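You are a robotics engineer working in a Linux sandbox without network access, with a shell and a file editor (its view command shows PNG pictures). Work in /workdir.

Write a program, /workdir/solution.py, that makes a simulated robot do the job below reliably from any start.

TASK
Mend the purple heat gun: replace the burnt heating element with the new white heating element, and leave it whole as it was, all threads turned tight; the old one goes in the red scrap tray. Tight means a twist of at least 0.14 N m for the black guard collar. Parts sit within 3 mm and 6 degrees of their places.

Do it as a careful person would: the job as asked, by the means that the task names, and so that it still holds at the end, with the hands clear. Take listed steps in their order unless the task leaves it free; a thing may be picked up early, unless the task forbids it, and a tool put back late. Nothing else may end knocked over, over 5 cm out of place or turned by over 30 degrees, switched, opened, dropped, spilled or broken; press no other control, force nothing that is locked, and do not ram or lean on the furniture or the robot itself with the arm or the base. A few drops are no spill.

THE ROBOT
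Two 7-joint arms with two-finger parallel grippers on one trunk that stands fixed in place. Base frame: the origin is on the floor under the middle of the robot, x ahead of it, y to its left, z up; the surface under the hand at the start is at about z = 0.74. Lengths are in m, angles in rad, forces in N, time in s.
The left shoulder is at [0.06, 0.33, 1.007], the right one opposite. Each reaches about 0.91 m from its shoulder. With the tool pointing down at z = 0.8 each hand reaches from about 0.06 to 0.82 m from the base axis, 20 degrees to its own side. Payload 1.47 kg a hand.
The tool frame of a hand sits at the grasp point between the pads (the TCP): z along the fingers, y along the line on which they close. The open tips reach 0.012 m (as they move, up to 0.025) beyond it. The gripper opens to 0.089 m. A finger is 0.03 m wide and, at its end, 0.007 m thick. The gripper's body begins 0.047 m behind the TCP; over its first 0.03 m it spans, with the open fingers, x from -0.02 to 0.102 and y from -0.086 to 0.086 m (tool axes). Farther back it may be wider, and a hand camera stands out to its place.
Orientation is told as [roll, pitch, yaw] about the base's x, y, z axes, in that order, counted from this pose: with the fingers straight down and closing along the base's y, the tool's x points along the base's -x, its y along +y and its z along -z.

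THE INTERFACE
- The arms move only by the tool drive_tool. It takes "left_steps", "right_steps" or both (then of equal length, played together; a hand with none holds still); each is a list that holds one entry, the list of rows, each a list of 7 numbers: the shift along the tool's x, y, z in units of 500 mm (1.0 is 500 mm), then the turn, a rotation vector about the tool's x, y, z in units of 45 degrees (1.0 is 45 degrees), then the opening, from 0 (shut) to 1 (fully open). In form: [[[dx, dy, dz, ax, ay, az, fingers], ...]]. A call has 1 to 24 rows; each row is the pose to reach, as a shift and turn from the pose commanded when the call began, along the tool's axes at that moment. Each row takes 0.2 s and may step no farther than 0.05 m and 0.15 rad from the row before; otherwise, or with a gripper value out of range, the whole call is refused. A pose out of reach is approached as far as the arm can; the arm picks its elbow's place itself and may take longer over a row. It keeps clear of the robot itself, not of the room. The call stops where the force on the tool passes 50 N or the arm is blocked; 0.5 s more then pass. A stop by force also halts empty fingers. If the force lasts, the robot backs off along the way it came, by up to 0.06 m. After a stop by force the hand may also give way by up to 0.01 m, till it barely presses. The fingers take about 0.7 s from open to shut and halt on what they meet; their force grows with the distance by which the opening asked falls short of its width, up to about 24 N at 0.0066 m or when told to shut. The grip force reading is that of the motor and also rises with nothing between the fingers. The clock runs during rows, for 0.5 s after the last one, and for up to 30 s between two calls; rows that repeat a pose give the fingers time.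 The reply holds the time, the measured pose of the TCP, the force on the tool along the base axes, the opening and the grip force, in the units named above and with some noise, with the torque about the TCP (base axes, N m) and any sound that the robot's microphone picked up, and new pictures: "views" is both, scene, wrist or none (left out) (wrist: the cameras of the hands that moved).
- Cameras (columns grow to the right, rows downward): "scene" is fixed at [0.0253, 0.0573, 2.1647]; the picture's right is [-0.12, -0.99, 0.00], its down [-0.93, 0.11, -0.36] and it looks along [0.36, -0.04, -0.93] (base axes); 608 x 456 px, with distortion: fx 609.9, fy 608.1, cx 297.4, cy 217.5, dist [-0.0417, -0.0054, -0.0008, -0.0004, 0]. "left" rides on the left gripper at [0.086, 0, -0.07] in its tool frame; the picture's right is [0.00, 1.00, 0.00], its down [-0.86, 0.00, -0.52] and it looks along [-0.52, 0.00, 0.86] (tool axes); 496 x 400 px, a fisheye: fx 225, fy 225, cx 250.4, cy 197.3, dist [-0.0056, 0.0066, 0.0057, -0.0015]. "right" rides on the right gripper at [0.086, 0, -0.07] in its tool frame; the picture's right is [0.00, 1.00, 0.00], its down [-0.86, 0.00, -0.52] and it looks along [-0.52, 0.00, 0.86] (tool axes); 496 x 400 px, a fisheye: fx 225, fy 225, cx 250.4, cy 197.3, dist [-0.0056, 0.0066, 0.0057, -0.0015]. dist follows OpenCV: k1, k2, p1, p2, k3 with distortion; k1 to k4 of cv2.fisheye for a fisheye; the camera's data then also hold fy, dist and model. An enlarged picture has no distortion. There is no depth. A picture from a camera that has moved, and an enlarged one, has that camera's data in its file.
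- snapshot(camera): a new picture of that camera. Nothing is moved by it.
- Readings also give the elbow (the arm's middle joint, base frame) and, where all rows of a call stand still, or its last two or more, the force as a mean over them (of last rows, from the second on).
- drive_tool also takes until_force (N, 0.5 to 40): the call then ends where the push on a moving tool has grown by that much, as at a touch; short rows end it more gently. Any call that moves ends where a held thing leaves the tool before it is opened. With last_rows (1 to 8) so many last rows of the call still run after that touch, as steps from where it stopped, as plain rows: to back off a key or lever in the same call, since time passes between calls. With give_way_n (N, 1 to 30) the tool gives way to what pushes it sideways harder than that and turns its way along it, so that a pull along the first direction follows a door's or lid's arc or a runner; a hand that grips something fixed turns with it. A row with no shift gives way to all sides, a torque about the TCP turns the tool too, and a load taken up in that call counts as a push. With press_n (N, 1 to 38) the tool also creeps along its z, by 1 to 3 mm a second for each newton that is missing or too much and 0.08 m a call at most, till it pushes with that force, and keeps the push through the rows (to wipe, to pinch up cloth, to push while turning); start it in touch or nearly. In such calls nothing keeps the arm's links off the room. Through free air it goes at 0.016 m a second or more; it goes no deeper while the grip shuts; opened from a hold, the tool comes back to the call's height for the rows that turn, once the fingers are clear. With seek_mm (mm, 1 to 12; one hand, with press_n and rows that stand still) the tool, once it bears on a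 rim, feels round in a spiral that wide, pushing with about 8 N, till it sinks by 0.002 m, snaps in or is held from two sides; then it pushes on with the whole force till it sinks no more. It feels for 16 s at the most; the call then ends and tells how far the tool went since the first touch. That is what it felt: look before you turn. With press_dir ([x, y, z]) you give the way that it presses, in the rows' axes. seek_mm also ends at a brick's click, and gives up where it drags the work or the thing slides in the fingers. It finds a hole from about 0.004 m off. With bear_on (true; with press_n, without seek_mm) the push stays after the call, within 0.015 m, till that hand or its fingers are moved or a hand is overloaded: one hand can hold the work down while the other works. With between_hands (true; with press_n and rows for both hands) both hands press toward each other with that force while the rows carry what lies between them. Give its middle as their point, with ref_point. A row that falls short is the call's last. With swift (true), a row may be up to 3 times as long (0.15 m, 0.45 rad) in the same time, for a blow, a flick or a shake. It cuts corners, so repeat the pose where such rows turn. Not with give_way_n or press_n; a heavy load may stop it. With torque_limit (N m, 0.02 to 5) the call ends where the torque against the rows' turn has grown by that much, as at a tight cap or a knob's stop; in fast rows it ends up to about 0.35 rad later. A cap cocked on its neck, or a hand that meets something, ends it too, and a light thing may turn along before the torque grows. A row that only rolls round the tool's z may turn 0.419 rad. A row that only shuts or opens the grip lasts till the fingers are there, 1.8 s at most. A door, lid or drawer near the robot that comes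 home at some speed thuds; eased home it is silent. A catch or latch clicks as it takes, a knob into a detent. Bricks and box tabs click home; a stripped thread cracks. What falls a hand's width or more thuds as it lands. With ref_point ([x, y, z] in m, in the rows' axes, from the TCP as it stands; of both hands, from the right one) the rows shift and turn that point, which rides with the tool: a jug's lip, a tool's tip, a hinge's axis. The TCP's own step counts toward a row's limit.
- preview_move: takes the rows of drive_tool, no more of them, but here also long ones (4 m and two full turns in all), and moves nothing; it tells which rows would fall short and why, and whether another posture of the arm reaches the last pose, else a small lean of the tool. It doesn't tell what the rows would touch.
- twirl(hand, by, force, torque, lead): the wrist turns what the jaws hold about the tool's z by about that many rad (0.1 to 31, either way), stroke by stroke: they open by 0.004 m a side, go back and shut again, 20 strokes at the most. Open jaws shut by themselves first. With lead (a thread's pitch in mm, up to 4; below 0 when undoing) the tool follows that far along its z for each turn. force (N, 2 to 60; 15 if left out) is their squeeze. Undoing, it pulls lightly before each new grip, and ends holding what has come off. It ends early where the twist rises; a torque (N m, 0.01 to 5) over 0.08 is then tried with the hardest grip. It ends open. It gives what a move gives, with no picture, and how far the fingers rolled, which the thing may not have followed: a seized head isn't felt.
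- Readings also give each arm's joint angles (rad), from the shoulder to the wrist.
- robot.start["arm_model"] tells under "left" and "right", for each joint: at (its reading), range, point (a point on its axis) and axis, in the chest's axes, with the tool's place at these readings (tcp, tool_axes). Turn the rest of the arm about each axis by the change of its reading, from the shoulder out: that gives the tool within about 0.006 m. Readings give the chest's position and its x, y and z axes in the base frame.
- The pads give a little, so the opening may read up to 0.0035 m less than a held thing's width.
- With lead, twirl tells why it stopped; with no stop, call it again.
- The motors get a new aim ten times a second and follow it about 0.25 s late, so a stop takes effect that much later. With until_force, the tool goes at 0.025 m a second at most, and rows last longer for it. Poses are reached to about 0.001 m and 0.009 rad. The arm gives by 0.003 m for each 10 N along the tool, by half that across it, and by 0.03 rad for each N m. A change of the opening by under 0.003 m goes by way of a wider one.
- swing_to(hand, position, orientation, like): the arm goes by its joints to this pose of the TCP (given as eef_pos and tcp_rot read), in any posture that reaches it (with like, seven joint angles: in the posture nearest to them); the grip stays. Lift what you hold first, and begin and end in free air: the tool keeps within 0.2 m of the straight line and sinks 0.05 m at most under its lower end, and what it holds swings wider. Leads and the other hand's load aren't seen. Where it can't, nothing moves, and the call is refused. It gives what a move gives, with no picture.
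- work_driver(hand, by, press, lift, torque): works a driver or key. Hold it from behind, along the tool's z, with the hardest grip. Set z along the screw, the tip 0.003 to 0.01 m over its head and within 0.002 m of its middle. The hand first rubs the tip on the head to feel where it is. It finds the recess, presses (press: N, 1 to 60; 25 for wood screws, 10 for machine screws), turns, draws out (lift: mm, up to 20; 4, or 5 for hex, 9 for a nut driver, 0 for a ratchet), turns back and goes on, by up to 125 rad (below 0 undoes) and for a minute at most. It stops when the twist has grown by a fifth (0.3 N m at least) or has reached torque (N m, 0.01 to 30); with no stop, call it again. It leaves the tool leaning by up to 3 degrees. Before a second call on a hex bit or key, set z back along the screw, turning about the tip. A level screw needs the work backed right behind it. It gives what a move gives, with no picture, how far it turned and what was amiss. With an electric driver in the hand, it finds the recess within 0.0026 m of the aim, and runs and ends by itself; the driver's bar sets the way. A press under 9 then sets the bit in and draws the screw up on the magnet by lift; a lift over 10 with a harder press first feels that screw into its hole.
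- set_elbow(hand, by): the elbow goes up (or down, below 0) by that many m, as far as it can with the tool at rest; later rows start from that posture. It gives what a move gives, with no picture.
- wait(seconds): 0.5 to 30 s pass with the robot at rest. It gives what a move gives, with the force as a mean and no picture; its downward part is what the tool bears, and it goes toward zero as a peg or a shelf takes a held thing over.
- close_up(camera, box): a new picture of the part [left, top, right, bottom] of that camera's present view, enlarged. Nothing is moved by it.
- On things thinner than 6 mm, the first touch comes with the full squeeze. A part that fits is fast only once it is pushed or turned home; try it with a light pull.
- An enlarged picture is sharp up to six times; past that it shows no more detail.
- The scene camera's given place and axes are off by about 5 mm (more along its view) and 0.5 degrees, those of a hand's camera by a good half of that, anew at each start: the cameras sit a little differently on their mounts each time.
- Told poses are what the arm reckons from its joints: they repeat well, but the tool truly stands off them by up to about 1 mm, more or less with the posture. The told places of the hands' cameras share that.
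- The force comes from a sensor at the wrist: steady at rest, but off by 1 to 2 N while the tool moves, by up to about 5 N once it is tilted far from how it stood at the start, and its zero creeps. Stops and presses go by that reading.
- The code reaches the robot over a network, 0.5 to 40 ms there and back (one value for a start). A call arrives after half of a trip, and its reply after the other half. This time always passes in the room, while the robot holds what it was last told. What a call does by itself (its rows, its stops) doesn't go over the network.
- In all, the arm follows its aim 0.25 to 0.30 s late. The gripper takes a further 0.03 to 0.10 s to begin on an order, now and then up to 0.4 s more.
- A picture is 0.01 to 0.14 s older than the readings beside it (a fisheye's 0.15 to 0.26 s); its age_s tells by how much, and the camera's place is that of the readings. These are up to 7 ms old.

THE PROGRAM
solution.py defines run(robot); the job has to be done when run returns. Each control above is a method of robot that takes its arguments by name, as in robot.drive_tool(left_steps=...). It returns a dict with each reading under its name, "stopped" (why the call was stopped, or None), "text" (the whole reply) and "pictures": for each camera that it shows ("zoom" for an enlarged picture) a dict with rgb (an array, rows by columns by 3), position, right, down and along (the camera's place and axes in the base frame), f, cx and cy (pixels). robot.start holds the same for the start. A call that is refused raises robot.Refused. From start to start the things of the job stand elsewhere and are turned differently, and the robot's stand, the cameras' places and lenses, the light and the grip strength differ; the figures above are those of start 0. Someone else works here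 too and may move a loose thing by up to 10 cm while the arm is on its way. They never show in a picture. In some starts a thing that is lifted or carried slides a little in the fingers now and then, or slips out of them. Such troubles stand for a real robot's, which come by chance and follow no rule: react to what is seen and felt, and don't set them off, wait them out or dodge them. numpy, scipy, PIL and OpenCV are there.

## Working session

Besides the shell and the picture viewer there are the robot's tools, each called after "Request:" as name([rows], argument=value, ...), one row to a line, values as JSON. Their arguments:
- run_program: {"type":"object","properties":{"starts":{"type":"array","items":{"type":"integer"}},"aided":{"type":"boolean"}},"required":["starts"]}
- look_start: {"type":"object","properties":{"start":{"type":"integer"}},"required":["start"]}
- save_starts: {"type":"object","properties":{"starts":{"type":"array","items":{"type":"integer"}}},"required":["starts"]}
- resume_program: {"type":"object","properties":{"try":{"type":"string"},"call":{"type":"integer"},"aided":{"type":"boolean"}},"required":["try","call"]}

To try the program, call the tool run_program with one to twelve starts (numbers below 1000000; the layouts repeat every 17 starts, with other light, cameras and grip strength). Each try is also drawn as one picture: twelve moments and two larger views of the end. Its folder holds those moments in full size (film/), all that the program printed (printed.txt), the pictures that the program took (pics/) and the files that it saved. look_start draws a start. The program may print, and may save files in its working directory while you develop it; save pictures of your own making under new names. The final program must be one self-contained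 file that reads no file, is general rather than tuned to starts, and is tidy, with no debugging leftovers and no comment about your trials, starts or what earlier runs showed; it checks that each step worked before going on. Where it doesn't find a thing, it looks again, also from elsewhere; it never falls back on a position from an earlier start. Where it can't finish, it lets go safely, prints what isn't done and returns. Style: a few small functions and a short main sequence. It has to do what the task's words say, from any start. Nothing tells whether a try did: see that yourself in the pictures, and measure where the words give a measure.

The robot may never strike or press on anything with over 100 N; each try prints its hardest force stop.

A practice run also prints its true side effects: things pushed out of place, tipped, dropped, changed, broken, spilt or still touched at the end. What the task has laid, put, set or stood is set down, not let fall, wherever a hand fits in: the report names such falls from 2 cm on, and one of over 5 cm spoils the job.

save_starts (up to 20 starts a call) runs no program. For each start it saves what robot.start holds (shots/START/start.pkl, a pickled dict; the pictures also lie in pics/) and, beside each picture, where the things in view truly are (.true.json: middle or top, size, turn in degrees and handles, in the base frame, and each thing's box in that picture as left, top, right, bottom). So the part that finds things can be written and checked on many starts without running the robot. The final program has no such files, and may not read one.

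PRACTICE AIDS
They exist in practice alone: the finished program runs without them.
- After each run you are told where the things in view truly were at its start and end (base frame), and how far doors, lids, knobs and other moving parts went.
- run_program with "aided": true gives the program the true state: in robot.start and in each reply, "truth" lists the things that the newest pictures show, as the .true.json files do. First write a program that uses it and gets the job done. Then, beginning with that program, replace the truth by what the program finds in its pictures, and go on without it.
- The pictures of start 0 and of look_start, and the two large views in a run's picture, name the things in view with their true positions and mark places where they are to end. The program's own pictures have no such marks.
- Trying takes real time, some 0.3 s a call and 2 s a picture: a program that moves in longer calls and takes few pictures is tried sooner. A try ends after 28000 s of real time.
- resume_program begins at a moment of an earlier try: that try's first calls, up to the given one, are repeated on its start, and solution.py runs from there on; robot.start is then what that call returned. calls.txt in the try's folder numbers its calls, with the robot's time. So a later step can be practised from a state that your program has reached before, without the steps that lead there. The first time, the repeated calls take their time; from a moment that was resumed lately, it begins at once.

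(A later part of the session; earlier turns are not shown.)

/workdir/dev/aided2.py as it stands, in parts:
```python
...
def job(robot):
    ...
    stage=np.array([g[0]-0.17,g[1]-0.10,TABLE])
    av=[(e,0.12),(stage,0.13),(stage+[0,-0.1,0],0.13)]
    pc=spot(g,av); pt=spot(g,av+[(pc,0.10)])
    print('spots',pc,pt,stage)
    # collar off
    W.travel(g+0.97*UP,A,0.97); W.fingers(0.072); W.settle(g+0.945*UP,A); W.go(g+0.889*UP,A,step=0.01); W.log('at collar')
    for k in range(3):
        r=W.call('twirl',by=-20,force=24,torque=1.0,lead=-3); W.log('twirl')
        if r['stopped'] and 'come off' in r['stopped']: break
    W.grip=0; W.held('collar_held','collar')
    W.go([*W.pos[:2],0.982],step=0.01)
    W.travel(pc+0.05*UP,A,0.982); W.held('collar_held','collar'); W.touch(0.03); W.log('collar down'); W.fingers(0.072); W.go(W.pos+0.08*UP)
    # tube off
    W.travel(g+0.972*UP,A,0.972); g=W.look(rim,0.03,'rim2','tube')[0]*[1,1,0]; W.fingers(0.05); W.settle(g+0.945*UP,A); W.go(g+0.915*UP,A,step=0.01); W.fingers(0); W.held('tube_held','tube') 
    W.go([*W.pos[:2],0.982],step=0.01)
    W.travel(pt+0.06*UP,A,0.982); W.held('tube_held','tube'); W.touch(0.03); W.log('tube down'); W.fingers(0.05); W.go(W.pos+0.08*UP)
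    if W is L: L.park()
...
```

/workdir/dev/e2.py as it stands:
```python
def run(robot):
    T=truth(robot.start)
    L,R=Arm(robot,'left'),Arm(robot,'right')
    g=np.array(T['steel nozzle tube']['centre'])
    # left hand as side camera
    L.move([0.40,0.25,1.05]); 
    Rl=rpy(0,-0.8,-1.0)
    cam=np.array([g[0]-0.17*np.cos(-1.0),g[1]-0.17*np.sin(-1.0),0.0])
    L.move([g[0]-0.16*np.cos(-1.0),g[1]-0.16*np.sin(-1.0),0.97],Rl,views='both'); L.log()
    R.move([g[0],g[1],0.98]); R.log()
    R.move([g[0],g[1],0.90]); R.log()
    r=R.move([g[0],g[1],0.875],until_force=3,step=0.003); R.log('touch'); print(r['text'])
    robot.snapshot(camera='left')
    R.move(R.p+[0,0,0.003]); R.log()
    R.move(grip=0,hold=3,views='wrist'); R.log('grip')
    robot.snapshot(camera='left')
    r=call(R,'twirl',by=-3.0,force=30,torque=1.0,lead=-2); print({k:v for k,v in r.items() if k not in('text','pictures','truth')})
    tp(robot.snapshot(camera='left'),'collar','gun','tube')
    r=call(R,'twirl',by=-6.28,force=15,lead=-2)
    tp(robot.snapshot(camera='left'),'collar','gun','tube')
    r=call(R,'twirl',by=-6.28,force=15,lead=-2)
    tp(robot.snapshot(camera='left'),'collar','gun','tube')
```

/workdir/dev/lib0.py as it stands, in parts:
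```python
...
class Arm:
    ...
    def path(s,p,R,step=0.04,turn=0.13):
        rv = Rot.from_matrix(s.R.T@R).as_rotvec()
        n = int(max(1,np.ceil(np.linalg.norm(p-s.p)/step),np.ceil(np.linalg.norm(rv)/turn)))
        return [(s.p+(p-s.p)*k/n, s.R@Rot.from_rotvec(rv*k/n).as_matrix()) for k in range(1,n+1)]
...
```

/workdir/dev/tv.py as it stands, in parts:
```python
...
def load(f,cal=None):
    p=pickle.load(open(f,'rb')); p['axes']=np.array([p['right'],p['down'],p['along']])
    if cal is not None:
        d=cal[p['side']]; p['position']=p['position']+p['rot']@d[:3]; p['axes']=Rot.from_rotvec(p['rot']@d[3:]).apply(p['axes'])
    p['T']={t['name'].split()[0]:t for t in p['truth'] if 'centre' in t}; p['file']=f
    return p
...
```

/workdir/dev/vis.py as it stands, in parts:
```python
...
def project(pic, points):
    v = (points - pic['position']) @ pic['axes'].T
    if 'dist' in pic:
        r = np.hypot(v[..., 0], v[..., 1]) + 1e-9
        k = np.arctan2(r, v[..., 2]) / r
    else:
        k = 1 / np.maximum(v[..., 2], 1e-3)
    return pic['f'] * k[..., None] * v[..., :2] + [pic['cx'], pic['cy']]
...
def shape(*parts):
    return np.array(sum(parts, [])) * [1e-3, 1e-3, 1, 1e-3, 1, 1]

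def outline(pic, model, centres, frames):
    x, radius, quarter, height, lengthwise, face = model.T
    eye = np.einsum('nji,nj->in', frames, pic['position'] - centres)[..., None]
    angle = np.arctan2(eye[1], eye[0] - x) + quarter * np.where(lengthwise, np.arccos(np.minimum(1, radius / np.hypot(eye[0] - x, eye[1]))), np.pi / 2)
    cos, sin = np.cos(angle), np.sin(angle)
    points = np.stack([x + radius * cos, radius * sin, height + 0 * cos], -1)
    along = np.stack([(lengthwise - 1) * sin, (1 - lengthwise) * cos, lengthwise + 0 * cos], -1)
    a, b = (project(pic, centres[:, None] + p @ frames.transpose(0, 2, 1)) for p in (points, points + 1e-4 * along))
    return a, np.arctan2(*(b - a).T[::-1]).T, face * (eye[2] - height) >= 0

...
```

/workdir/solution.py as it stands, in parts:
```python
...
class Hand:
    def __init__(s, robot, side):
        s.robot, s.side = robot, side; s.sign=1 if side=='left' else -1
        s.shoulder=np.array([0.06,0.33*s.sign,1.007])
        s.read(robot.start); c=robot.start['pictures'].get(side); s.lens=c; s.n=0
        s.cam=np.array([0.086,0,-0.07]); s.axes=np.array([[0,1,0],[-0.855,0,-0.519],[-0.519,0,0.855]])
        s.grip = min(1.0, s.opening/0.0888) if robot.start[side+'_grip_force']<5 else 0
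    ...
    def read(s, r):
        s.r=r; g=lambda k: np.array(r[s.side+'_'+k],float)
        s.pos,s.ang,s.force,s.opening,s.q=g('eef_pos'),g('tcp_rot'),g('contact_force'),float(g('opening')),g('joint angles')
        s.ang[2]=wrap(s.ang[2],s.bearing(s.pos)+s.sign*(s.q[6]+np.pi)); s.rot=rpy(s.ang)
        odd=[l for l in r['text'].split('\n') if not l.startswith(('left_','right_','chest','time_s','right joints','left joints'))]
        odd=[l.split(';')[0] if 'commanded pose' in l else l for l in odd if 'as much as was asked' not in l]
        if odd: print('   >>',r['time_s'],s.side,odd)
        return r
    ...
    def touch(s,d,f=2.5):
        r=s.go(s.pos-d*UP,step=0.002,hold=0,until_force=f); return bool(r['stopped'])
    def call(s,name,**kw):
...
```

```bash
cd /workdir; cat > dev/main.py <<'E'
"""Mends the purple heat gun: collar and tube off, elements swapped, tube and collar back on.

Parts are found by fitting their outlines to enlarged pictures of the hand cameras. A pose is a
centre and a frame, whose z is the part's axis and whose y runs through an element's two pins.
A hand's attitude is the frame of its roll, pitch and yaw: upright with the fingers down.
"""
from collections import namedtuple

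import cv2
import numpy as np
from scipy.spatial.transform import Rotation

UP = np.array([0.0, 0.0, 1.0])
TOOL_AXES = np.diag([-1.0, 1.0, -1.0])
UPRIGHT = np.eye(3)
LYING = Rotation.from_euler('y', -90, degrees=True).as_matrix()
SLANT = np.pi / 4
FULL_OPENING = 0.0888
TABLE = 0.74
TRAY_FLOOR = TABLE + 0.004
SOCKET_TOP = TABLE + 0.130
CLEAR = TABLE + 0.245            # a hand at this height carries any part over the gun
HIGH = TABLE + 0.36              # a hand at this height may swing freely

Pose = namedtuple('Pose', 'centre frame')


class Trouble(Exception):
    """A step did not work out."""


def heading(angle):
    return np.array([np.cos(angle), np.sin(angle), 0.0])


def wrap(angle, middle=0.0):
    return (angle - middle + np.pi) % (2 * np.pi) - np.pi + middle


def frame_of(angles):
    return Rotation.from_euler('xyz', angles).as_matrix()


def at_height(point, z):
    return np.array([point[0], point[1], z])


def apart(a, b):
    return np.linalg.norm((a - b)[:2])


# ---------------------------------------------------------------- the parts

def arc(radius, height, start=-2.0, end=2.0, count=40, y=0.0, face=0):
    """Points of a circle round the axis (mm), in quarter turns from the side facing the camera.
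    With face 1 or -1 they show only from above or from below."""
    return [(y, radius, height, start + (k + 0.5) / count * (end - start), 0, face)
            for k in range(count)]


def flanks(radius, low, high, count, y=0.0):
    """Points of a cylinder's two contour lines (mm)."""
    return [(y, radius, h, side, 1, 0) for side in (-1, 1) for h in np.linspace(low, high, count)]


def outline(*pieces):
    return np.array(sum(pieces, [])) * [1e-3, 1e-3, 1e-3, 1, 1, 1]


def pin(y):
    return (flanks(1.75, -28.5, -22.5, 5, y) + arc(1.75, -19.3, -0.7, 0.7, 5, y, -1)
            + arc(0.6, -30.5, -0.6, 0.6, 6, y, 1) + arc(0.7, -30.5, 1.4, 2.6, 6, y, -1))


class Part:
    """A round part: its outline, its measures, and where it was last seen."""

    def __init__(self, name, edges, blur, width, length, seat, grip):
        self.name, self.edges, self.blur = name, edges, blur
        self.width, self.length = width, length
        self.seat = seat         # height of its centre in the whole gun
        self.grip = grip         # height of the grasp point over its centre
        self.pose = None


ELEMENT_EDGES = outline(
    *[arc(13, 4 * ring + h, -0.65, 0.65, 6) for ring in range(8) for h in (-7.25, -6.05)],
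    pin(-6.5), pin(6.5), flanks(13, -18.5, 27, 12),
    arc(13, -19.3, -0.9, 0.9, 12), arc(13, -19.3, 1.1, 2.9, 8, face=-1),
    arc(11.4, 30.8, -0.9, 0.9, 10), arc(11.4, 30.8, 1.1, 2.9, 12, face=1))
TUBE_EDGES = outline(
    arc(15, 33, count=48), arc(16.5, 33, count=32), flanks(16.5, -12, 28, 8),
    arc(20.5, -31, -1, 1, 12))
COLLAR_EDGES = outline(
    arc(26.7, -15, -0.9, 0.9, 24), arc(25.5, -3.5, -0.8, 0.8, 16), arc(25.8, 10.8, -0.8, 0.8, 12),
    arc(22, 15, count=48), arc(16.9, 15))
SOCKET_EDGES = outline(
    arc(14.3, 0, count=48), arc(14.2, -3, -0.9, 0.9, 20), arc(20.6, -3.8, 1, 3, 24),
    arc(2, 0, count=16, y=-6.5), arc(2, 0, count=16, y=6.5))


# ---------------------------------------------------------------- seeing

def project(picture, points):
    v = (points - picture['position']) @ picture['axes'].T
    if picture.get('model') == 'fisheye':
        radius = np.hypot(v[..., 0], v[..., 1]) + 1e-9
        gain = np.arctan2(radius, v[..., 2]) / radius
    else:
        gain = 1 / np.maximum(v[..., 2], 1e-3)
    return picture['f'] * gain[..., None] * v[..., :2] + [picture['cx'], picture['cy']]


def sample(image, pixels):
    return cv2.remap(image, pixels.astype(np.float32), None, cv2.INTER_LINEAR)


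def edge_field(picture, blur):
    """Cosine and sine of twice the direction of the edges, weighted by their local prominence."""
    image = cv2.GaussianBlur(picture['rgb'].astype(np.float32), (0, 0), 0.9)
    gradient = cv2.Scharr(image, -1, 1, 0) + 1j * cv2.Scharr(image, -1, 0, 1)
    twice, power = -(gradient ** 2).sum(2), (abs(gradient) ** 2).sum(2)
    around = cv2.GaussianBlur(power, (0, 0), 1.3 * blur + 1.5) + 6 * np.median(power) + 1
    return cv2.GaussianBlur(np.dstack([twice.real, twice.imag]), (0, 0), blur) / around[..., None]


def drawn(picture, edges, centres, frames):
    """Where an outline's points show for each pose, their slopes, and which of them show."""
    y, radius, height, quarters, lengthwise, face = edges.T
    eye = np.einsum('nji,nj->in', frames, picture['position'] - centres)[..., None]
    graze = np.arccos(np.minimum(1, radius / np.hypot(eye[0], eye[1] - y)))
    angle = np.arctan2(eye[1] - y, eye[0]) + quarters * np.where(lengthwise, graze, np.pi / 2)
    cos, sin = np.cos(angle), np.sin(angle)
    points = np.stack([radius * cos, y + radius * sin, height + 0 * cos], -1)
    along = np.stack([(lengthwise - 1) * sin, (1 - lengthwise) * cos, lengthwise + 0 * cos], -1)
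    here, next_to = (project(picture, centres[:, None] + p @ frames.transpose(0, 2, 1))
                     for p in (points, points + 1e-4 * along))
    step = next_to - here
    return here, np.arctan2(step[..., 1], step[..., 0]), face * (eye[2] - height) >= 0


def agreement(picture, field, edges, centres, frames):
    pixels, slope, shows = drawn(picture, edges, centres, frames)
    found = sample(field, pixels)
    alike = found[..., 0] * np.cos(2 * slope) + found[..., 1] * np.sin(2 * slope)
    return (alike * shows).sum(1) / shows.sum(1)


def fit(picture, part, guess, span, mesh=2.5, starts=3):
    """The best poses of a part as (score, pose), best first. Span is how far it may be from the
    guess along the guess's x, y, z (mm) and round them (degrees). Starts from a grid."""
    unit = np.array([1e-3] * 3 + [np.pi / 180] * 3)
    span, step = span * unit, np.array([mesh] * 3 + [3 * mesh] * 2 + [30]) * unit
    pixels_per_mm = picture['f'] / np.linalg.norm(guess.centre - picture['position']) / 1000
    fields = [edge_field(picture, max(0.7, blur * pixels_per_mm))
              for blur in np.geomspace(0.4 * mesh, part.blur, 4)]

    def poses(q):
        return (guess.centre + q[:, :3] @ guess.frame.T,
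                guess.frame @ Rotation.from_euler('XYZ', q[:, 3:]).as_matrix())

    def ranked(q, field, edges):
        scores = [agreement(picture, field, edges, *poses(batch))
                  for batch in np.array_split(q, len(q) // 2000 + 1)]
        return q[np.argsort(-np.concatenate(scores))]

    ticks = [np.arange(-(s // d), s // d + 1) * d for s, d in zip(span, step)]
    grid = ranked(np.stack(np.meshgrid(*ticks), -1).reshape(-1, 6), fields[0], part.edges[::5])
    random, found = np.random.default_rng(0), []
    while len(grid) and len(found) < starts:
        q, spread = grid[0], np.diag(np.minimum(span, step)) ** 2
        grid = grid[(abs(grid - q) / step).max(1) > 1.5]
        for level in range(16):
            tries = np.clip(random.multivariate_normal(q, spread, 300), -span, span)
            best = ranked(tries, fields[level // 4], part.edges)[:30]
            q, spread = best.mean(0), 0.3 * spread + 1.2 * np.cov(best.T)
        centres, frames = poses(q[None])
        score = agreement(picture, fields[-1], part.edges, centres, frames)[0]
        found.append((score, Pose(centres[0], frames[0])))
    return sorted(found, key=lambda item: -item[0])


def is_purple(red, green, blue):
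    return (blue > 1.35 * green + 5) & (red > 1.1 * green)


def is_red(red, green, blue):
    return (red > 2.2 * green + 10) & (red > 2.2 * blue + 10) & (green < 1.35 * blue + 5)


def patch(picture, coloured, z):
    """Area and middle of the largest patch of a colour, seen on the plane at height z."""
    cell = 0.004
    x, y = np.meshgrid(np.arange(0.2, 0.9, cell), np.arange(-0.7, 0.7, cell))
    points = np.stack([x, y, np.full_like(x, z)], -1)
    colours = sample(cv2.GaussianBlur(picture['rgb'], (0, 0), 1), project(picture, points))
    mask = coloured(*colours.astype(float).transpose(2, 0, 1)).astype(np.uint8)
    count, labels = cv2.connectedComponents(cv2.dilate(mask, np.ones((5, 5), np.uint8)))
    if count < 2:
        return 0.0, None
    inside = points[(labels == np.bincount(labels[mask > 0]).argmax()) & (mask > 0)]
    middle = cv2.minAreaRect(inside[:, :2].astype(np.float32))[0]
    return len(inside) * cell ** 2, at_height(middle, z)


# ---------------------------------------------------------------- one hand

class Hand:
    """An arm with its gripper and its camera."""

    def __init__(self, robot, side):
        self.robot, self.side = robot, side
        self.sign = 1 if side == 'left' else -1
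        self.shoulder = np.array([0.06, 0.33 * self.sign, 1.007])
        self.part = None         # what it holds
        self.hold = None         # the pose of that in the hand's attitude
        self.camera_error = np.zeros(6)
        self.note(robot.snapshot(camera=side))
        self.grip = self.opening
        self.mount = self.picture(side)
        self.mount['position'] = (self.mount['position'] - self.pos) @ self.frame
        self.mount['axes'] = self.mount['axes'] @ self.frame

    def note(self, reply):
        """Takes in the readings. The yaw is counted on as the last joint has really turned."""
        self.reply = reply
        self.pos, self.angles, self.joints = (
            np.array(reply[f'{self.side}_{key}'], float)
            for key in ('eef_pos', 'tcp_rot', 'joint angles'))
        self.opening = reply[f'{self.side}_opening']
        self.angles[2] = wrap(self.angles[2], self.yaw_at(self.pos, self.joints[6] + np.pi))
        self.frame = frame_of(self.angles)
        return reply['stopped'] or ''

    def yaw_at(self, point, turned=0.6):
        """The yaw at a point, turned so far from where the camera is toward the shoulder."""
        x, y, _ = point - self.shoulder
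        return np.arctan2(y, x) + self.sign * turned

    def drawn_in(self, point, reach, z):
        """The point at height z, drawn in to within a reach of the shoulder."""
        share = min(1, reach / apart(point, self.shoulder))
        return at_height(self.shoulder + share * (point - self.shoulder), z)

    def go(self, pos=None, angles=None, step=0.03, rest=1, **options):
        """Moves in a straight line, and returns whether a force stopped it."""
        pos = self.pos if pos is None else pos
        angles = np.array(self.angles if angles is None else angles, float)
        if abs(wrap(angles[2] - self.angles[2])) < 0.3:
            angles[2] = wrap(angles[2], self.angles[2])
        else:
            angles[2] = wrap(angles[2], self.yaw_at(pos, np.pi - 0.35))
        count = int(max(np.linalg.norm(pos - self.pos) / step,
                        np.linalg.norm(angles - self.angles) / 0.12)) + 1
        way = [(self.pos + share * (pos - self.pos), self.angles + share * (angles - self.angles))
               for share in np.minimum(1, np.arange(1, count + rest + 1) / count)]
        for first in range(0, len(way), 24):
            rows = [self.row(*pose) for pose in way[first:first + 24]]
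            stopped = self.note(self.robot.drive_tool(**{f'{self.side}_steps': [rows]}, **options))
            self.check_hold()
            if stopped and 'until_force' in options:
                return True
            if stopped:
                raise Trouble(f'the {self.side} hand was stopped: {stopped}')
        if np.linalg.norm(pos - self.pos) > 0.006 or abs(wrap(angles - self.angles)).max() > 0.06:
            raise Trouble(f'the {self.side} hand does not reach {pos.round(3)}')
        return False

    def row(self, pos, angles):
        shift = (pos - self.pos) @ self.frame @ TOOL_AXES
        turn = Rotation.from_matrix(self.frame.T @ frame_of(angles)).as_rotvec() @ TOOL_AXES
        return [*map(float, shift / 0.5), *map(float, turn / (np.pi / 4)),
                float(min(1, self.grip / FULL_OPENING))]

    def settle(self, pos, angles):
        for _ in range(3):
            self.go(pos, angles, step=0.015)
            if apart(pos, self.pos) < 0.0004:
                break

    def touch(self, depth, force=2.5):
        """Sinks slowly, and returns whether it met something."""
        return self.go(self.pos - depth * UP, step=0.002, rest=0, until_force=force)

    def rise(self):
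        if self.pos[2] < CLEAR - 0.005:
            self.go(at_height(self.pos, min(CLEAR, self.pos[2] + 0.04)), step=0.01, rest=0)
            self.go(self.drawn_in(self.pos, 0.665, CLEAR), rest=0)

    def swing(self, pos, angles):
        """Goes up, swings over with the elbow high, and comes down to a pose."""
        self.rise()
        self.go(self.drawn_in(self.pos, 0.45, HIGH), step=0.045, rest=0)
        bearing = self.yaw_at(pos, 0)
        like = [-self.sign * bearing, 0, 0, 1.7, 0, 1.5,
                wrap(self.sign * (angles[2] - bearing) - np.pi, -0.35)]
        self.note(self.robot.swing_to(
            hand=self.side, position=self.drawn_in(pos, 0.45, HIGH).tolist(),
            orientation=[float(wrap(a)) for a in angles], like=[float(a) for a in like]))
        self.check_hold()
        self.go(self.drawn_in(pos, 0.665, max(CLEAR, pos[2])), angles, step=0.045)
        if pos[2] < CLEAR:
            self.lower(pos, angles)

    def lower(self, pos, angles=None):
        """Comes down to a pose through what should be free air."""
        if self.go(pos, angles, step=0.01, until_force=7):
            raise Trouble(f'something is in the way of the {self.side} hand')

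    def home(self):
        spot = np.array([0.32, 0.42 * self.sign, HIGH])
        if np.linalg.norm(self.pos - spot) > 0.02:
            self.swing(spot, [0, 0, self.yaw_at(spot)])

    def fingers(self, opening):
        self.grip = opening
        self.go()

    def grasp(self, part):
        self.fingers(0)
        if abs(self.opening - part.width) > 0.004:
            self.fingers(part.width + 0.018)
            raise Trouble(f'the fingers missed the {part.name}')
        self.take_up(part)

    def take_up(self, part):
        self.part, self.grip = part, 0
        self.hold = Pose((part.pose.centre - self.pos) @ self.frame, self.frame.T @ part.pose.frame)

    def held_pose(self):
        return Pose(self.pos + self.frame @ self.hold.centre, self.frame @ self.hold.frame)

    def check_hold(self):
        if self.part:
            self.part.pose = self.held_pose()
            if self.opening < self.part.width - 0.006:
                name, self.part = self.part.name, None
                raise Trouble(f'the {name} slipped out of the fingers')

    def release(self, gap):
        width, self.part = self.part.width, None
        self.fingers(width + gap)

    def picture(self, key):
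        """A picture of the last reply, with the camera's place put right."""
        picture = dict(self.reply['pictures'][key])
        shift, turn = self.camera_error.reshape(2, 3) @ self.frame.T
        picture['position'] = np.array(picture['position']) + shift
        picture['axes'] = Rotation.from_rotvec(turn).apply(
            [picture['right'], picture['down'], picture['along']])
        return picture

    def snapshot(self):
        self.note(self.robot.snapshot(camera=self.side))
        return self.picture(self.side)

    def close_up(self, point, radius):
        point = (point - self.pos) @ self.frame
        half = max(42, self.mount['f'] * radius / np.linalg.norm(point - self.mount['position']))
        size = np.array(self.mount['rgb'].shape[1::-1])
        half = min(half, size.min() / 2)
        middle = np.clip(project(self.mount, point), half, size - half)
        box = [int(edge) for edge in (*(middle - half), *(middle + half))]
        self.note(self.robot.close_up(camera=self.side, box=box))
        return self.picture('zoom')

    def see(self, part, guess, span, **options):
        """Looks for a part about a guessed pose, and returns whether it is there."""
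        picture = self.close_up(guess.centre, 0.036 + max(span[:3]) / 1000)
        score, pose = fit(picture, part, guess, span, **options)[0]
        if score > 0.6:
            part.pose = pose
        return score > 0.6

    def measure_hold(self):
        """Looks how the part lies between the fingers by now."""
        spin = 8 if self.part.edges is ELEMENT_EDGES else 0
        for span in ([6, 6, 8, 8, 8, spin], [18, 18, 24, 30, 30, spin]):
            if self.see(self.part, self.held_pose(), span, mesh=span[0] / 3):
                return self.take_up(self.part)
        raise Trouble(f'the {self.part.name} does not show between the fingers')

    def pose_for(self, goal):
        """The hand's position and angles that bring the held part to a pose."""
        frame = goal.frame @ self.hold.frame.T
        return goal.centre - frame @ self.hold.centre, Rotation.from_matrix(frame).as_euler('xyz')


# ---------------------------------------------------------------- the job

class Bench:
    """The two hands, the parts, and the steps of the repair."""

    def __init__(self, robot):
        self.robot = robot
        self.hands = self.left, self.right = Hand(robot, 'left'), Hand(robot, 'right')
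        self.collar = Part('collar', COLLAR_EDGES, 0.35, 0.051, 0.030, SOCKET_TOP, 0.020)
        self.tube = Part('tube', TUBE_EDGES, 0.15, 0.0325, 0.066, SOCKET_TOP + 0.029, 0.016)
        self.old, self.new = (
            Part(name, ELEMENT_EDGES, 0.15, 0.026, 0.061, SOCKET_TOP + 0.0195, 0.016)
            for name in ('burnt element', 'white element'))
        self.socket = Part('socket', SOCKET_EDGES, 0.15, 0.029, 0.003, SOCKET_TOP, 0)
        self.gun = self.tray = None

    def use(self, hand):
        """Sends the other hand out of the way."""
        (self.left if hand is self.right else self.right).home()
        return hand

    def nearest(self, point):
        return self.use(min(self.hands, key=lambda hand: apart(point, hand.shoulder)))

    def seated(self, part, above=0.0):
        return Pose(at_height(self.gun, part.seat + above), UPRIGHT)

    def find_colour(self, name, coloured, z):
        for lookout in (None, (0.36, 0.15), (0.45, 0.35), (0.3, 0.3)):
            for hand in self.hands if lookout else ():
                spot = np.array([lookout[0], lookout[1] * hand.sign, HIGH])
                hand.swing(spot, [0, 0, 0.3 * hand.sign])
            area, middle = max((patch(hand.snapshot(), coloured, z) for hand in self.hands),
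                               key=lambda found: found[0])
            if area > 0.003:
                return middle
        raise Trouble(f'the {name} is not to be seen')

    def survey(self):
        """Finds the tray and the gun's nozzle, and calibrates both cameras on the nozzle."""
        self.tray = self.find_colour('tray', is_red, TABLE + 0.02)
        self.gun = self.find_colour('heat gun', is_purple, TABLE + 0.07)
        hand = self.nearest(self.gun)
        for shift in ((-0.09, 0.03), (-0.05, -0.06), (-0.15, 0.1)):
            spot = hand.drawn_in(self.gun + [*shift, 0], 0.56, HIGH)
            hand.swing(spot, [0, 0, hand.yaw_at(spot, 0.4)])
            if hand.see(self.tube, self.seated(self.tube), [110, 110, 4, 0, 0, 0], mesh=4, starts=6):
                break
        else:
            raise Trouble('the nozzle is not to be seen')
        self.gun = self.tube.pose.centre
        for hand in sorted(self.hands, key=lambda hand: -apart(self.gun, hand.shoulder)):
            self.calibrate(self.use(hand))

    def calibrate(self, hand):
        """The nozzle stands still: what it seems to move from view to view is the camera's error."""
        rim = at_height(self.gun, self.tube.seat + 0.033)
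        views = [(rim + 0.02 * heading(yaw) + 0.1 * UP, [0, -SLANT, yaw * hand.sign])
                 for yaw in (0, 0.6, -0.5)]
        if apart(rim, hand.shoulder) < 0.665:
            views += [(rim + 0.045 * UP, [0, 0, hand.yaw_at(rim, turned)])
                      for turned in (0.6, 2.2, 3.8)]
        hand.camera_error = np.zeros(6)
        hand.swing(*views[0])
        terms = [np.diag([0, 0, 0.8] + [0.13] * 3 + [0.08] * 3)]
        values = [terms[0][:, 2] * rim[2]]
        for view in views:
            hand.go(*view, rest=2)
            if hand.see(self.tube, self.seated(self.tube), [12, 12, 12, 0, 0, 0]):
                seen = self.tube.pose.centre + 0.033 * UP
                ray = seen - hand.pos - hand.frame @ hand.mount['position']
                terms.append(np.hstack([UPRIGHT, -hand.frame, np.cross(UPRIGHT, ray) @ hand.frame]))
                values.append(seen)
        if len(values) < 4:
            raise Trouble('the nozzle does not show from close by')
        solved = np.linalg.lstsq(np.vstack(terms), np.concatenate(values), rcond=None)[0]
        self.gun, hand.camera_error = solved[:3], solved[3:]

    def search(self, part):
        """Looks over the table for a loose part, beginning where it was last."""
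        last = part.pose.centre if part.pose else self.gun + [-0.1, 0.08, 0]
        tiles = [np.array([self.gun[0] + x, y, 0]) for x in (-0.14, 0.08)
                 for y in (-0.36, -0.12, 0.12, 0.36)]
        tiles = [last] + sorted(tiles, key=lambda tile: apart(tile, last))
        for turned in (0.6, 2.6):
            for tile in tiles:
                hand = self.nearest(tile)
                spot = hand.drawn_in(tile, 0.61, CLEAR + 0.04)
                hand.swing(spot, [0, 0, hand.yaw_at(spot, turned)])
                picture = hand.close_up(at_height(tile, TABLE), 0.17)
                if part.edges is ELEMENT_EDGES:
                    rest = Pose(at_height(tile, TABLE + 0.013), LYING), [0, 150, 150, 185, 0, 0]
                else:
                    rest = (Pose(at_height(tile, TABLE + part.length / 2), UPRIGHT),
                            [150, 150, 0, 0, 0, 0])
                score, pose = fit(picture, part, *rest, mesh=5, starts=10)[0]
                if score > 0.62:
                    part.pose = pose
                    return
        raise Trouble(f'the {part.name} is not to be seen')

    def confirm(self, hand, part):
        """Takes a close look at a part on the table, and returns whether it is still there."""
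        if part.edges is not ELEMENT_EDGES:
            return hand.see(part, part.pose, [10, 10, 2, 0, 0, 0])
        guess = Pose(at_height(part.pose.centre, TABLE + 0.013), lying(pins_yaw(part.pose)))
        return hand.see(part, guess, [2, 10, 14, 16, 0, 95], starts=8)

    def hover(self, part, approach):
        """Brings a hand over a part on the table, wherever it has got to."""
        for _ in range(4):
            hand, pos, angles = approach(part)
            hand.fingers(part.width + 0.018)
            hand.swing(pos + 0.055 * UP, angles)
            if self.confirm(hand, part):
                return approach(part)
            self.search(part)
        raise Trouble(f'the {part.name} does not stay put')

    def from_above(self, part):
        """The hand and its pose for taking a part from above, its camera clear of the gun."""
        centre = part.pose.centre
        if part.edges is not ELEMENT_EDGES:
            hand = self.nearest(self.gun)
            return hand, centre + part.grip * UP, [0, 0, hand.yaw_at(centre)]
        yaw = max(pins_yaw(part.pose) + np.array([0, np.pi]), key=lambda yaw: min(
            0.16, apart(centre - 0.09 * heading(yaw), self.gun)) + 0.05 * np.cos(yaw))
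        pos = at_height(centre + 0.005 * part.pose.frame[:, 2], TABLE + 0.027)
        return self.nearest(centre), pos, [0, 0, yaw]

    def aslant(self, part):
        """The hand and its pose for taking a lying element by its head, so that it can be stood up."""
        pos = at_height(part.pose.centre + 0.024 * part.pose.frame[:, 2], TABLE + 0.0316)
        return self.use(self.right), pos, [0, SLANT, pins_yaw(part.pose)]

    def pick(self, part):
        hand, pos, angles = self.hover(part, self.from_above)
        hand.settle(pos + 0.04 * UP, angles)
        hand.lower(pos)
        hand.grasp(part)
        return hand

    def set_down(self, hand, goal):
        """Puts the held part down at a pose close by, by touch, and lets go without rolling it."""
        hand.measure_hold()
        pos, angles = hand.pose_for(goal)
        hand.go(pos + 0.03 * UP, angles)
        hand.lower(pos + 0.008 * UP)
        if not hand.touch(0.025):
            raise Trouble(f'there is nothing to set the {hand.part.name} on')
        part = hand.part
        hand.release(0.0035 if part.edges is ELEMENT_EDGES else 0.018)
        hand.go(rest=4)
        hand.go(hand.pos + 0.016 * UP, step=0.003, rest=0)
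        hand.go(hand.pos + 0.04 * UP)

    def ready(self):
        """Whether the new element lies before the gun, pins to the left and about level."""
        pose = self.new.pose
        return (apart(pose.centre, self.stage()) < 0.04 and abs(pins_roll(pose)) < 0.5
                and abs(wrap(pins_yaw(pose) - np.pi / 2)) < 0.4)

    def stage(self):
        return np.array([self.gun[0] - 0.17, 0.0, TABLE + 0.013])

    def lay_out_new(self):
        if self.new.pose is None:
            self.search(self.new)
        for _ in range(4):
            if self.ready():
                return
            hand = self.pick(self.new)
            goal = Pose(self.stage(), lying(np.pi / 2) @ frame_of([0, 0, pins_roll(self.new.pose)]))
            hand.hold = Pose(hand.hold.centre, hand.frame.T @ lying(pins_yaw(self.new.pose))
                             @ frame_of([0, 0, pins_roll(self.new.pose)]))
            pos, angles = hand.pose_for(goal)
            hand.swing(pos + 0.05 * UP, angles)
            self.set_down(hand, goal)
            if not self.confirm(hand, self.new):
                self.search(self.new)
        raise Trouble('the white element does not lie ready')

    def over_gun(self):
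        hand = self.nearest(self.gun)
        hand.swing(at_height(self.gun, CLEAR), [0, 0, hand.yaw_at(self.gun)])
        return hand

    def on_gun(self, hand, part, above=0.0):
        """Looks whether a part sits on the gun, and takes the gun's place from it."""
        if not hand.see(part, self.seated(part, above), [6, 6, 9, 0, 0, 0]):
            return False
        self.gun = part.pose.centre
        return True

    def take_off(self, part, side_room):
        """Lifts the collar or the tube off the gun and stands it on the table."""
        hand = self.over_gun()
        hand.fingers(part.width + 0.02)
        if not self.on_gun(hand, self.tube):
            raise Trouble('the tube is not on the gun')
        angles = [0, 0, hand.yaw_at(self.gun)]
        part.pose = self.seated(part)
        hand.settle(at_height(self.gun, CLEAR - 0.03), angles)
        hand.lower(at_height(self.gun, part.seat + part.grip))
        if part is self.collar:
            if 'come off' not in self.twirl(hand, by=-20, force=24, torque=1.0, lead=-3):
                raise Trouble('the collar does not come off')
            part.pose = Pose(hand.pos - (part.grip + 0.001) * UP, hand.frame)
            hand.take_up(part)
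        else:
            hand.grasp(part)
        hand.go(at_height(hand.pos, CLEAR), step=0.01)
        hand.go(angles=angles)
        spot = np.array([self.gun[0] - 0.17, side_room * hand.sign, TABLE + part.length / 2])
        angles = [0, 0, hand.yaw_at(spot)]
        hand.go(at_height(spot, CLEAR), angles, rest=0)
        hand.go(spot + (part.grip + 0.04) * UP)
        self.set_down(hand, Pose(spot, facing(hand)))

    def twirl(self, hand, **how):
        for _ in range(3):
            stopped = hand.note(self.robot.twirl(hand=hand.side, **how))
            hand.grip = hand.opening
            if stopped:
                break
        return stopped

    def scrap_old(self):
        hand, angles = self.use(self.right), [0, -SLANT, 0]
        hand.fingers(0.045)
        hand.swing(at_height(self.gun, CLEAR), angles)
        if not self.on_gun(hand, self.old):
            raise Trouble('the burnt element is not in the gun')
        back = hand.frame[:, 2]
        pos = at_height(self.gun, self.old.seat + self.old.grip) + 0.018 * back
        hand.settle(pos + 0.04 * back, angles)
        hand.lower(pos)
        hand.grasp(self.old)
        hand.go(hand.pos + 0.02 * UP, step=0.004)
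        self.lay_in_tray(hand, [0, SLANT, -np.pi / 2])

    def lay_in_tray(self, hand, angles):
        hand.rise()
        for _ in range(3):
            hand.go(at_height(self.tray + [0, -0.04, 0], CLEAR - 0.03), angles)
            area, middle = patch(hand.snapshot(), is_red, TABLE + 0.02)
            moved, self.tray = area < 0.003 or apart(middle, self.tray) > 0.02, middle
            if not moved:
                break
        goal = Pose(at_height(self.tray, TRAY_FLOOR + 0.015), hand.held_pose().frame)
        hand.go(hand.pose_for(goal)[0] + 0.06 * UP)
        self.set_down(hand, goal)

    def insert(self, hand, goal, entry):
        """Lowers the held part to its seat. Where it lands on an edge it is tried a little aside."""
        ticks = np.arange(-3, 4) * 0.0007
        offsets = sorted((np.array([x, y, 0]) for x in ticks for y in ticks), key=np.linalg.norm)
        for count in (9, 21, 37):
            hand.measure_hold()
            pos, angles = hand.pose_for(goal)
            hand.settle(pos + (entry + 0.003) * UP, angles)
            left = offsets[:count]
            while left:
                hand.touch(hand.pos[2] - pos[2] + 0.004, 3.5)
                if hand.pos[2] < pos[2] + 0.002:
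                    return
                left = [o for o in left[1:] if apart(pos + o, hand.pos) > 0.0003]
                hand.go(hand.pos + 0.0025 * UP, rest=0)
                if left:
                    hand.go(at_height(pos + left[0], hand.pos[2]), angles)
            hand.go(at_height(hand.pos, pos[2] + entry + 0.02), step=0.01)
        raise Trouble(f'the {hand.part.name} does not go in')

    def plug_in_new(self):
        self.lay_out_new()
        hand, pos, angles = self.hover(self.new, self.aslant)
        hand.settle(pos + 0.02 * UP, angles)
        hand.lower(pos)
        hand.touch(0.01)
        hand.go(hand.pos + 0.001 * UP)
        hand.grasp(self.new)
        hand.go(hand.pos + 0.03 * UP, step=0.01)
        hand.see(self.new, hand.held_pose(), [4, 4, 4, 4, 4, 35], starts=5)
        hand.take_up(self.new)
        hand.rise()
        hand.go(at_height(self.gun, CLEAR), [0, -SLANT, 0])
        frame = hand.held_pose().frame
        yaw = wrap(2 * np.arctan2(-frame[0, 1], frame[1, 1])) / 2
        hand.go(at_height(self.gun + 0.015 * heading(-yaw), CLEAR - 0.025), [0, -SLANT, -yaw], rest=2)
        if not hand.see(self.socket, self.seated(self.socket), [6, 6, 3, 0, 0, 20]):
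            raise Trouble('the socket does not show')
        self.gun = self.socket.pose.centre
        holes = self.socket.pose.frame
        if holes[:, 1] @ hand.held_pose().frame[:, 1] < 0:
            holes = holes @ frame_of([0, 0, np.pi])
        goal = Pose(self.gun + 0.0195 * UP, holes)
        hand.go(hand.pose_for(goal)[0] + 0.03 * UP)
        self.insert(hand, goal, 0.011)
        hand.touch(0.01, 10)
        hand.release(0.02)
        hand.go(hand.pos + 0.06 * hand.frame[:, 2])

    def put_on(self, part, onto, above):
        """Fetches the tube or the collar and lowers it over what stands on the gun."""
        hand = self.over_gun()
        if not self.on_gun(hand, onto) or abs(self.gun[2] - onto.seat) > 0.0025:
            raise Trouble(f'the {onto.name} is not in its seat')
        centre = self.gun + (part.seat - onto.seat + above) * UP
        self.pick(part)
        hand.rise()
        hand.go(at_height(self.gun, CLEAR), [0, 0, hand.yaw_at(self.gun)])
        self.insert(hand, Pose(centre, facing(hand)), 0.06)
        return hand

    def refit_tube(self):
        hand = self.put_on(self.tube, self.new, 0)
        hand.release(0.018)
        hand.rise()

    def refit_collar(self):
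        hand = self.put_on(self.collar, self.tube, 0.006)
        hand.part = None
        stopped = self.twirl(hand, by=20, force=20, torque=0.3, lead=3)
        hand.fingers(0.072)
        hand.rise()
        if 'twist' not in stopped:
            raise Trouble('the collar does not get tight')


def lying(yaw):
    """The frame of a lying part whose lower end points along a yaw."""
    return frame_of([0, 0, yaw]) @ LYING


def pins_yaw(pose):
    return np.arctan2(-pose.frame[1, 2], -pose.frame[0, 2])


def pins_roll(pose):
    """How far a lying element's pins are from level."""
    return wrap(2 * np.arctan2(-pose.frame[2, 1], pose.frame[2, 0])) / 2


def facing(hand):
    """The upright frame nearest to that of the held part."""
    frame = hand.held_pose().frame
    return frame_of([0, 0, np.arctan2(frame[1, 0] - frame[0, 1], frame[0, 0] + frame[1, 1])])


def run(robot):
    bench = Bench(robot)
    steps = [
        ('find the heat gun', bench.survey),
        ('lay out the white element', bench.lay_out_new),
        ('unscrew the collar', lambda: bench.take_off(bench.collar, 0.14)),
        ('take off the tube', lambda: bench.take_off(bench.tube, 0.24)),
        ('put the burnt element in the tray', bench.scrap_old),
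        ('plug in the white element', bench.plug_in_new),
        ('put the tube back', bench.refit_tube),
        ('screw the collar tight', bench.refit_collar),
    ]
    for number, (_, step) in enumerate(steps):
        try:
            step()
        except (Trouble, robot.Refused) as trouble:
            print(f'Gave up: {trouble}. Not done:', '; '.join(name for name, _ in steps[number:]))
            return
    for hand in bench.hands:
        hand.home()
E
cat > dev/debug.py <<'E'


# ======== debug
import pickle as _pk, time as _time, traceback as _tb, sys as _sys
np.set_printoptions(suppress=True, precision=3, linewidth=170)
_N=[0]; _LAST={}
_KEY={'collar':'black','tube':'steel','burnt element':'burnt','white element':'white'}
def _who(n=2):
    return '<'.join(f.name for f in _tb.extract_stack()[::-1][2:] if f.filename==__file__ and not f.name.startswith(('_','<')) and f.name not in ('run','go','note'))[:48]
_note=Hand.note
def _n(s,r):
    out=_note(s,r)
    odd=[l.split('; the commanded')[0][:150] for l in r['text'].split('\n') if not l.startswith(('left_','right_','chest','time_s','right joints','left joints','taken')) and 'as much as was asked' not in l and 'pictures' not in l]
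    if odd and not r.get('pictures'): print('   >>',r['time_s'],s.side,odd,_who())
    if r.get('truth'): _LAST['truth']=r['truth']
    _LAST['hand']=s
    return out
Hand.note=_n
_fit=fit
def fit(picture,part,guess,span,**kw):
    t=_time.time(); out=_fit(picture,part,guess,span,**kw); h=_LAST['hand']; _N[0]+=1; score,pose=out[0]
    T=[x for x in h.reply.get('truth') or [] if x['name'].startswith(_KEY.get(part.name,'?')) and 'centre' in x]
    err='err %s tilt %s yaw %s'%(((pose.centre-T[0]['centre'])@h.frame*1000).round(1),T[0]['tilt'],T[0]['yaw']) if T else ''
    d=Rotation.from_matrix(guess.frame.T@pose.frame).as_euler('XYZ',degrees=True).round(1)
    print('%03d t%.0f %s %s %.2f %s d%s %s %s | %s'%(_N[0],h.reply['time_s'],h.side[0],part.name[:6],score,pose.centre.round(4),((pose.centre-guess.centre)@guess.frame*1000).round(1),d,err,_who()))
    _pk.dump(dict(picture,tag=part.name,side=h.side,pos=h.pos,rot=h.frame@TOOL_AXES,truth=h.reply.get('truth') or [],guess=tuple(guess),span=span,kw=kw,out=[(s,tuple(p)) for s,p in out],edges=part.edges,who=_who()),open('%03d_%s.pkl'%(_N[0],part.name.split()[0]),'wb'))
    return out
_patch=patch
def patch(picture,coloured,z):
    a,m=_patch(picture,coloured,z); print('   patch',coloured.__name__,round(a,4),m); return a,m
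_touch=Hand.touch
def _t(s,depth,force=2.5):
    o=_touch(s,depth,force); print('   touch',o,s.side[0],s.pos.round(4).tolist(),_who()); return o
Hand.touch=_t
_swing=Hand.swing
def _s(s,pos,angles):
    t=s.reply['time_s']; j=s.joints.copy()
    try: _swing(s,pos,angles)
    finally: print('   swing',s.side[0],pos.round(3),np.round(angles,2),'%.0fs'%(s.reply['time_s']-t),'j3 was %.1f'%j[2],s.joints.round(1),_who())
Hand.swing=_s
_pf=Hand.pose_for
def _p(s,goal):
    p,a=_pf(s,goal); print('   aim',p.round(4).tolist(),a.round(3)); return p,a
Hand.pose_for=_p
_init=Trouble.__init__
def _i(s,*a): _init(s,*a); print('TROUBLE',a,_who())
Trouble.__init__=_i
_cal=Bench.calibrate
def _c(s,h): _cal(s,h); print('   cal',h.side,s.gun.round(4),(h.camera_error[:3]*1000).round(1),np.degrees(h.camera_error[3:]).round(2))
Bench.calibrate=_c
E
cat > dev/mk.sh <<'E'
#!/bin/bash
cd /workdir; cat dev/main.py dev/debug.py $@ > solution.py; python -c "import solution"
E
chmod +x dev/mk.sh; dev/mk.sh
python - <<'E'
import sys; sys.path.insert(0,'dev')
from main import *
import pickle,json
for n in range(17):
    S=pickle.load(open(f'shots/{n}/start.pkl','rb')); out=[]
    T={t['name']:t for c in ('left','right','scene') for j in [json.load(open(f'shots/{n}/pics/000_{c}.true.json'))] for t in (j if isinstance(j,list) else j.get('things',j.get('truth')))}
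    g=np.array(T['steel nozzle tube']['centre'])
    for c in ('left','right'):
        p=dict(S['pictures'][c]); p['axes']=np.array([p['right'],p['down'],p['along']])
        for f,z,ref in ((is_purple,0.81,g),(is_red,0.76,g+[-0.01,-0.295,0])):
            a,m=patch(p,f,z); out.append('%.4f %s'%(a,None if m is None else ((m-ref)[:2]*1000).round().astype(int)))
    print(n,' | '.join(out))
E
```

```text
0 0.0060 [-12 -49] | 0.0204 [ 3 -1] | 0.0066 [ -5 -36] | 0.0193 [ 3 -1]
1 0.0048 [-14 -54] | 0.0188 [-1  1] | 0.0058 [ -7 -46] | 0.0180 [ 1 -5]
2 0.0057 [-11 -54] | 0.0196 [ 3 -3] | 0.0061 [ -5 -45] | 0.0180 [-9 -3]
3 0.0038 [-13   5] | 0.0210 [1 1] | 0.0063 [ -7 -50] | 0.0185 [-9 -3]
4 0.0046 [ -5 -48] | 0.0188 [5 3] | 0.0051 [-13 -48] | 0.0179 [-3 -5]
5 0.0060 [-11 -58] | 0.0200 [  3 -11] | 0.0063 [ -6 -36] | 0.0172 [ 3 -1]
6 0.0052 [-15 -58] | 0.0198 [-1 -7] | 0.0060 [ -8 -41] | 0.0190 [ 5 -5]
7 0.0072 [-11 -56] | 0.0206 [ 1 -7] | 0.0068 [  8 -43] | 0.0198 [ 5 -3]
8 0.0066 [-16 -49] | 0.0203 [ 1 -3] | 0.0071 [-13 -39] | 0.0190 [-1 -7]
9 0.0042 [ -5 -52] | 0.0197 [ 7 -3] | 0.0047 [-10 -42] | 0.0187 [-3 -5]
10 0.0064 [ -7 -54] | 0.0212 [ 5 -5] | 0.0057 [  0 -48] | 0.0188 [-1 -7]
11 0.0049 [-16 -12] | 0.0217 [ 3 -7] | 0.0068 [  1 -51] | 0.0197 [-1 -7]
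12 0.0061 [-13 -48] | 0.0207 [3 5] | 0.0054 [ -5 -44] | 0.0187 [-5 -5]
13 0.0071 [-16 -51] | 0.0188 [-3  1] | 0.0061 [ -5 -49] | 0.0184 [-5 -7]
14 0.0071 [-10 -55] | 0.0210 [ 7 -7] | 0.0067 [  1 -44] | 0.0187 [ 1 -1]
15 0.0056 [ -1 -52] | 0.0198 [ 9 -1] | 0.0051 [ -7 -44] | 0.0181 [-3 -1]
16 0.0046 [-20 -16] | 0.0193 [-1  1] | 0.0066 [  1 -46] | 0.0174 [-1 -5]
```

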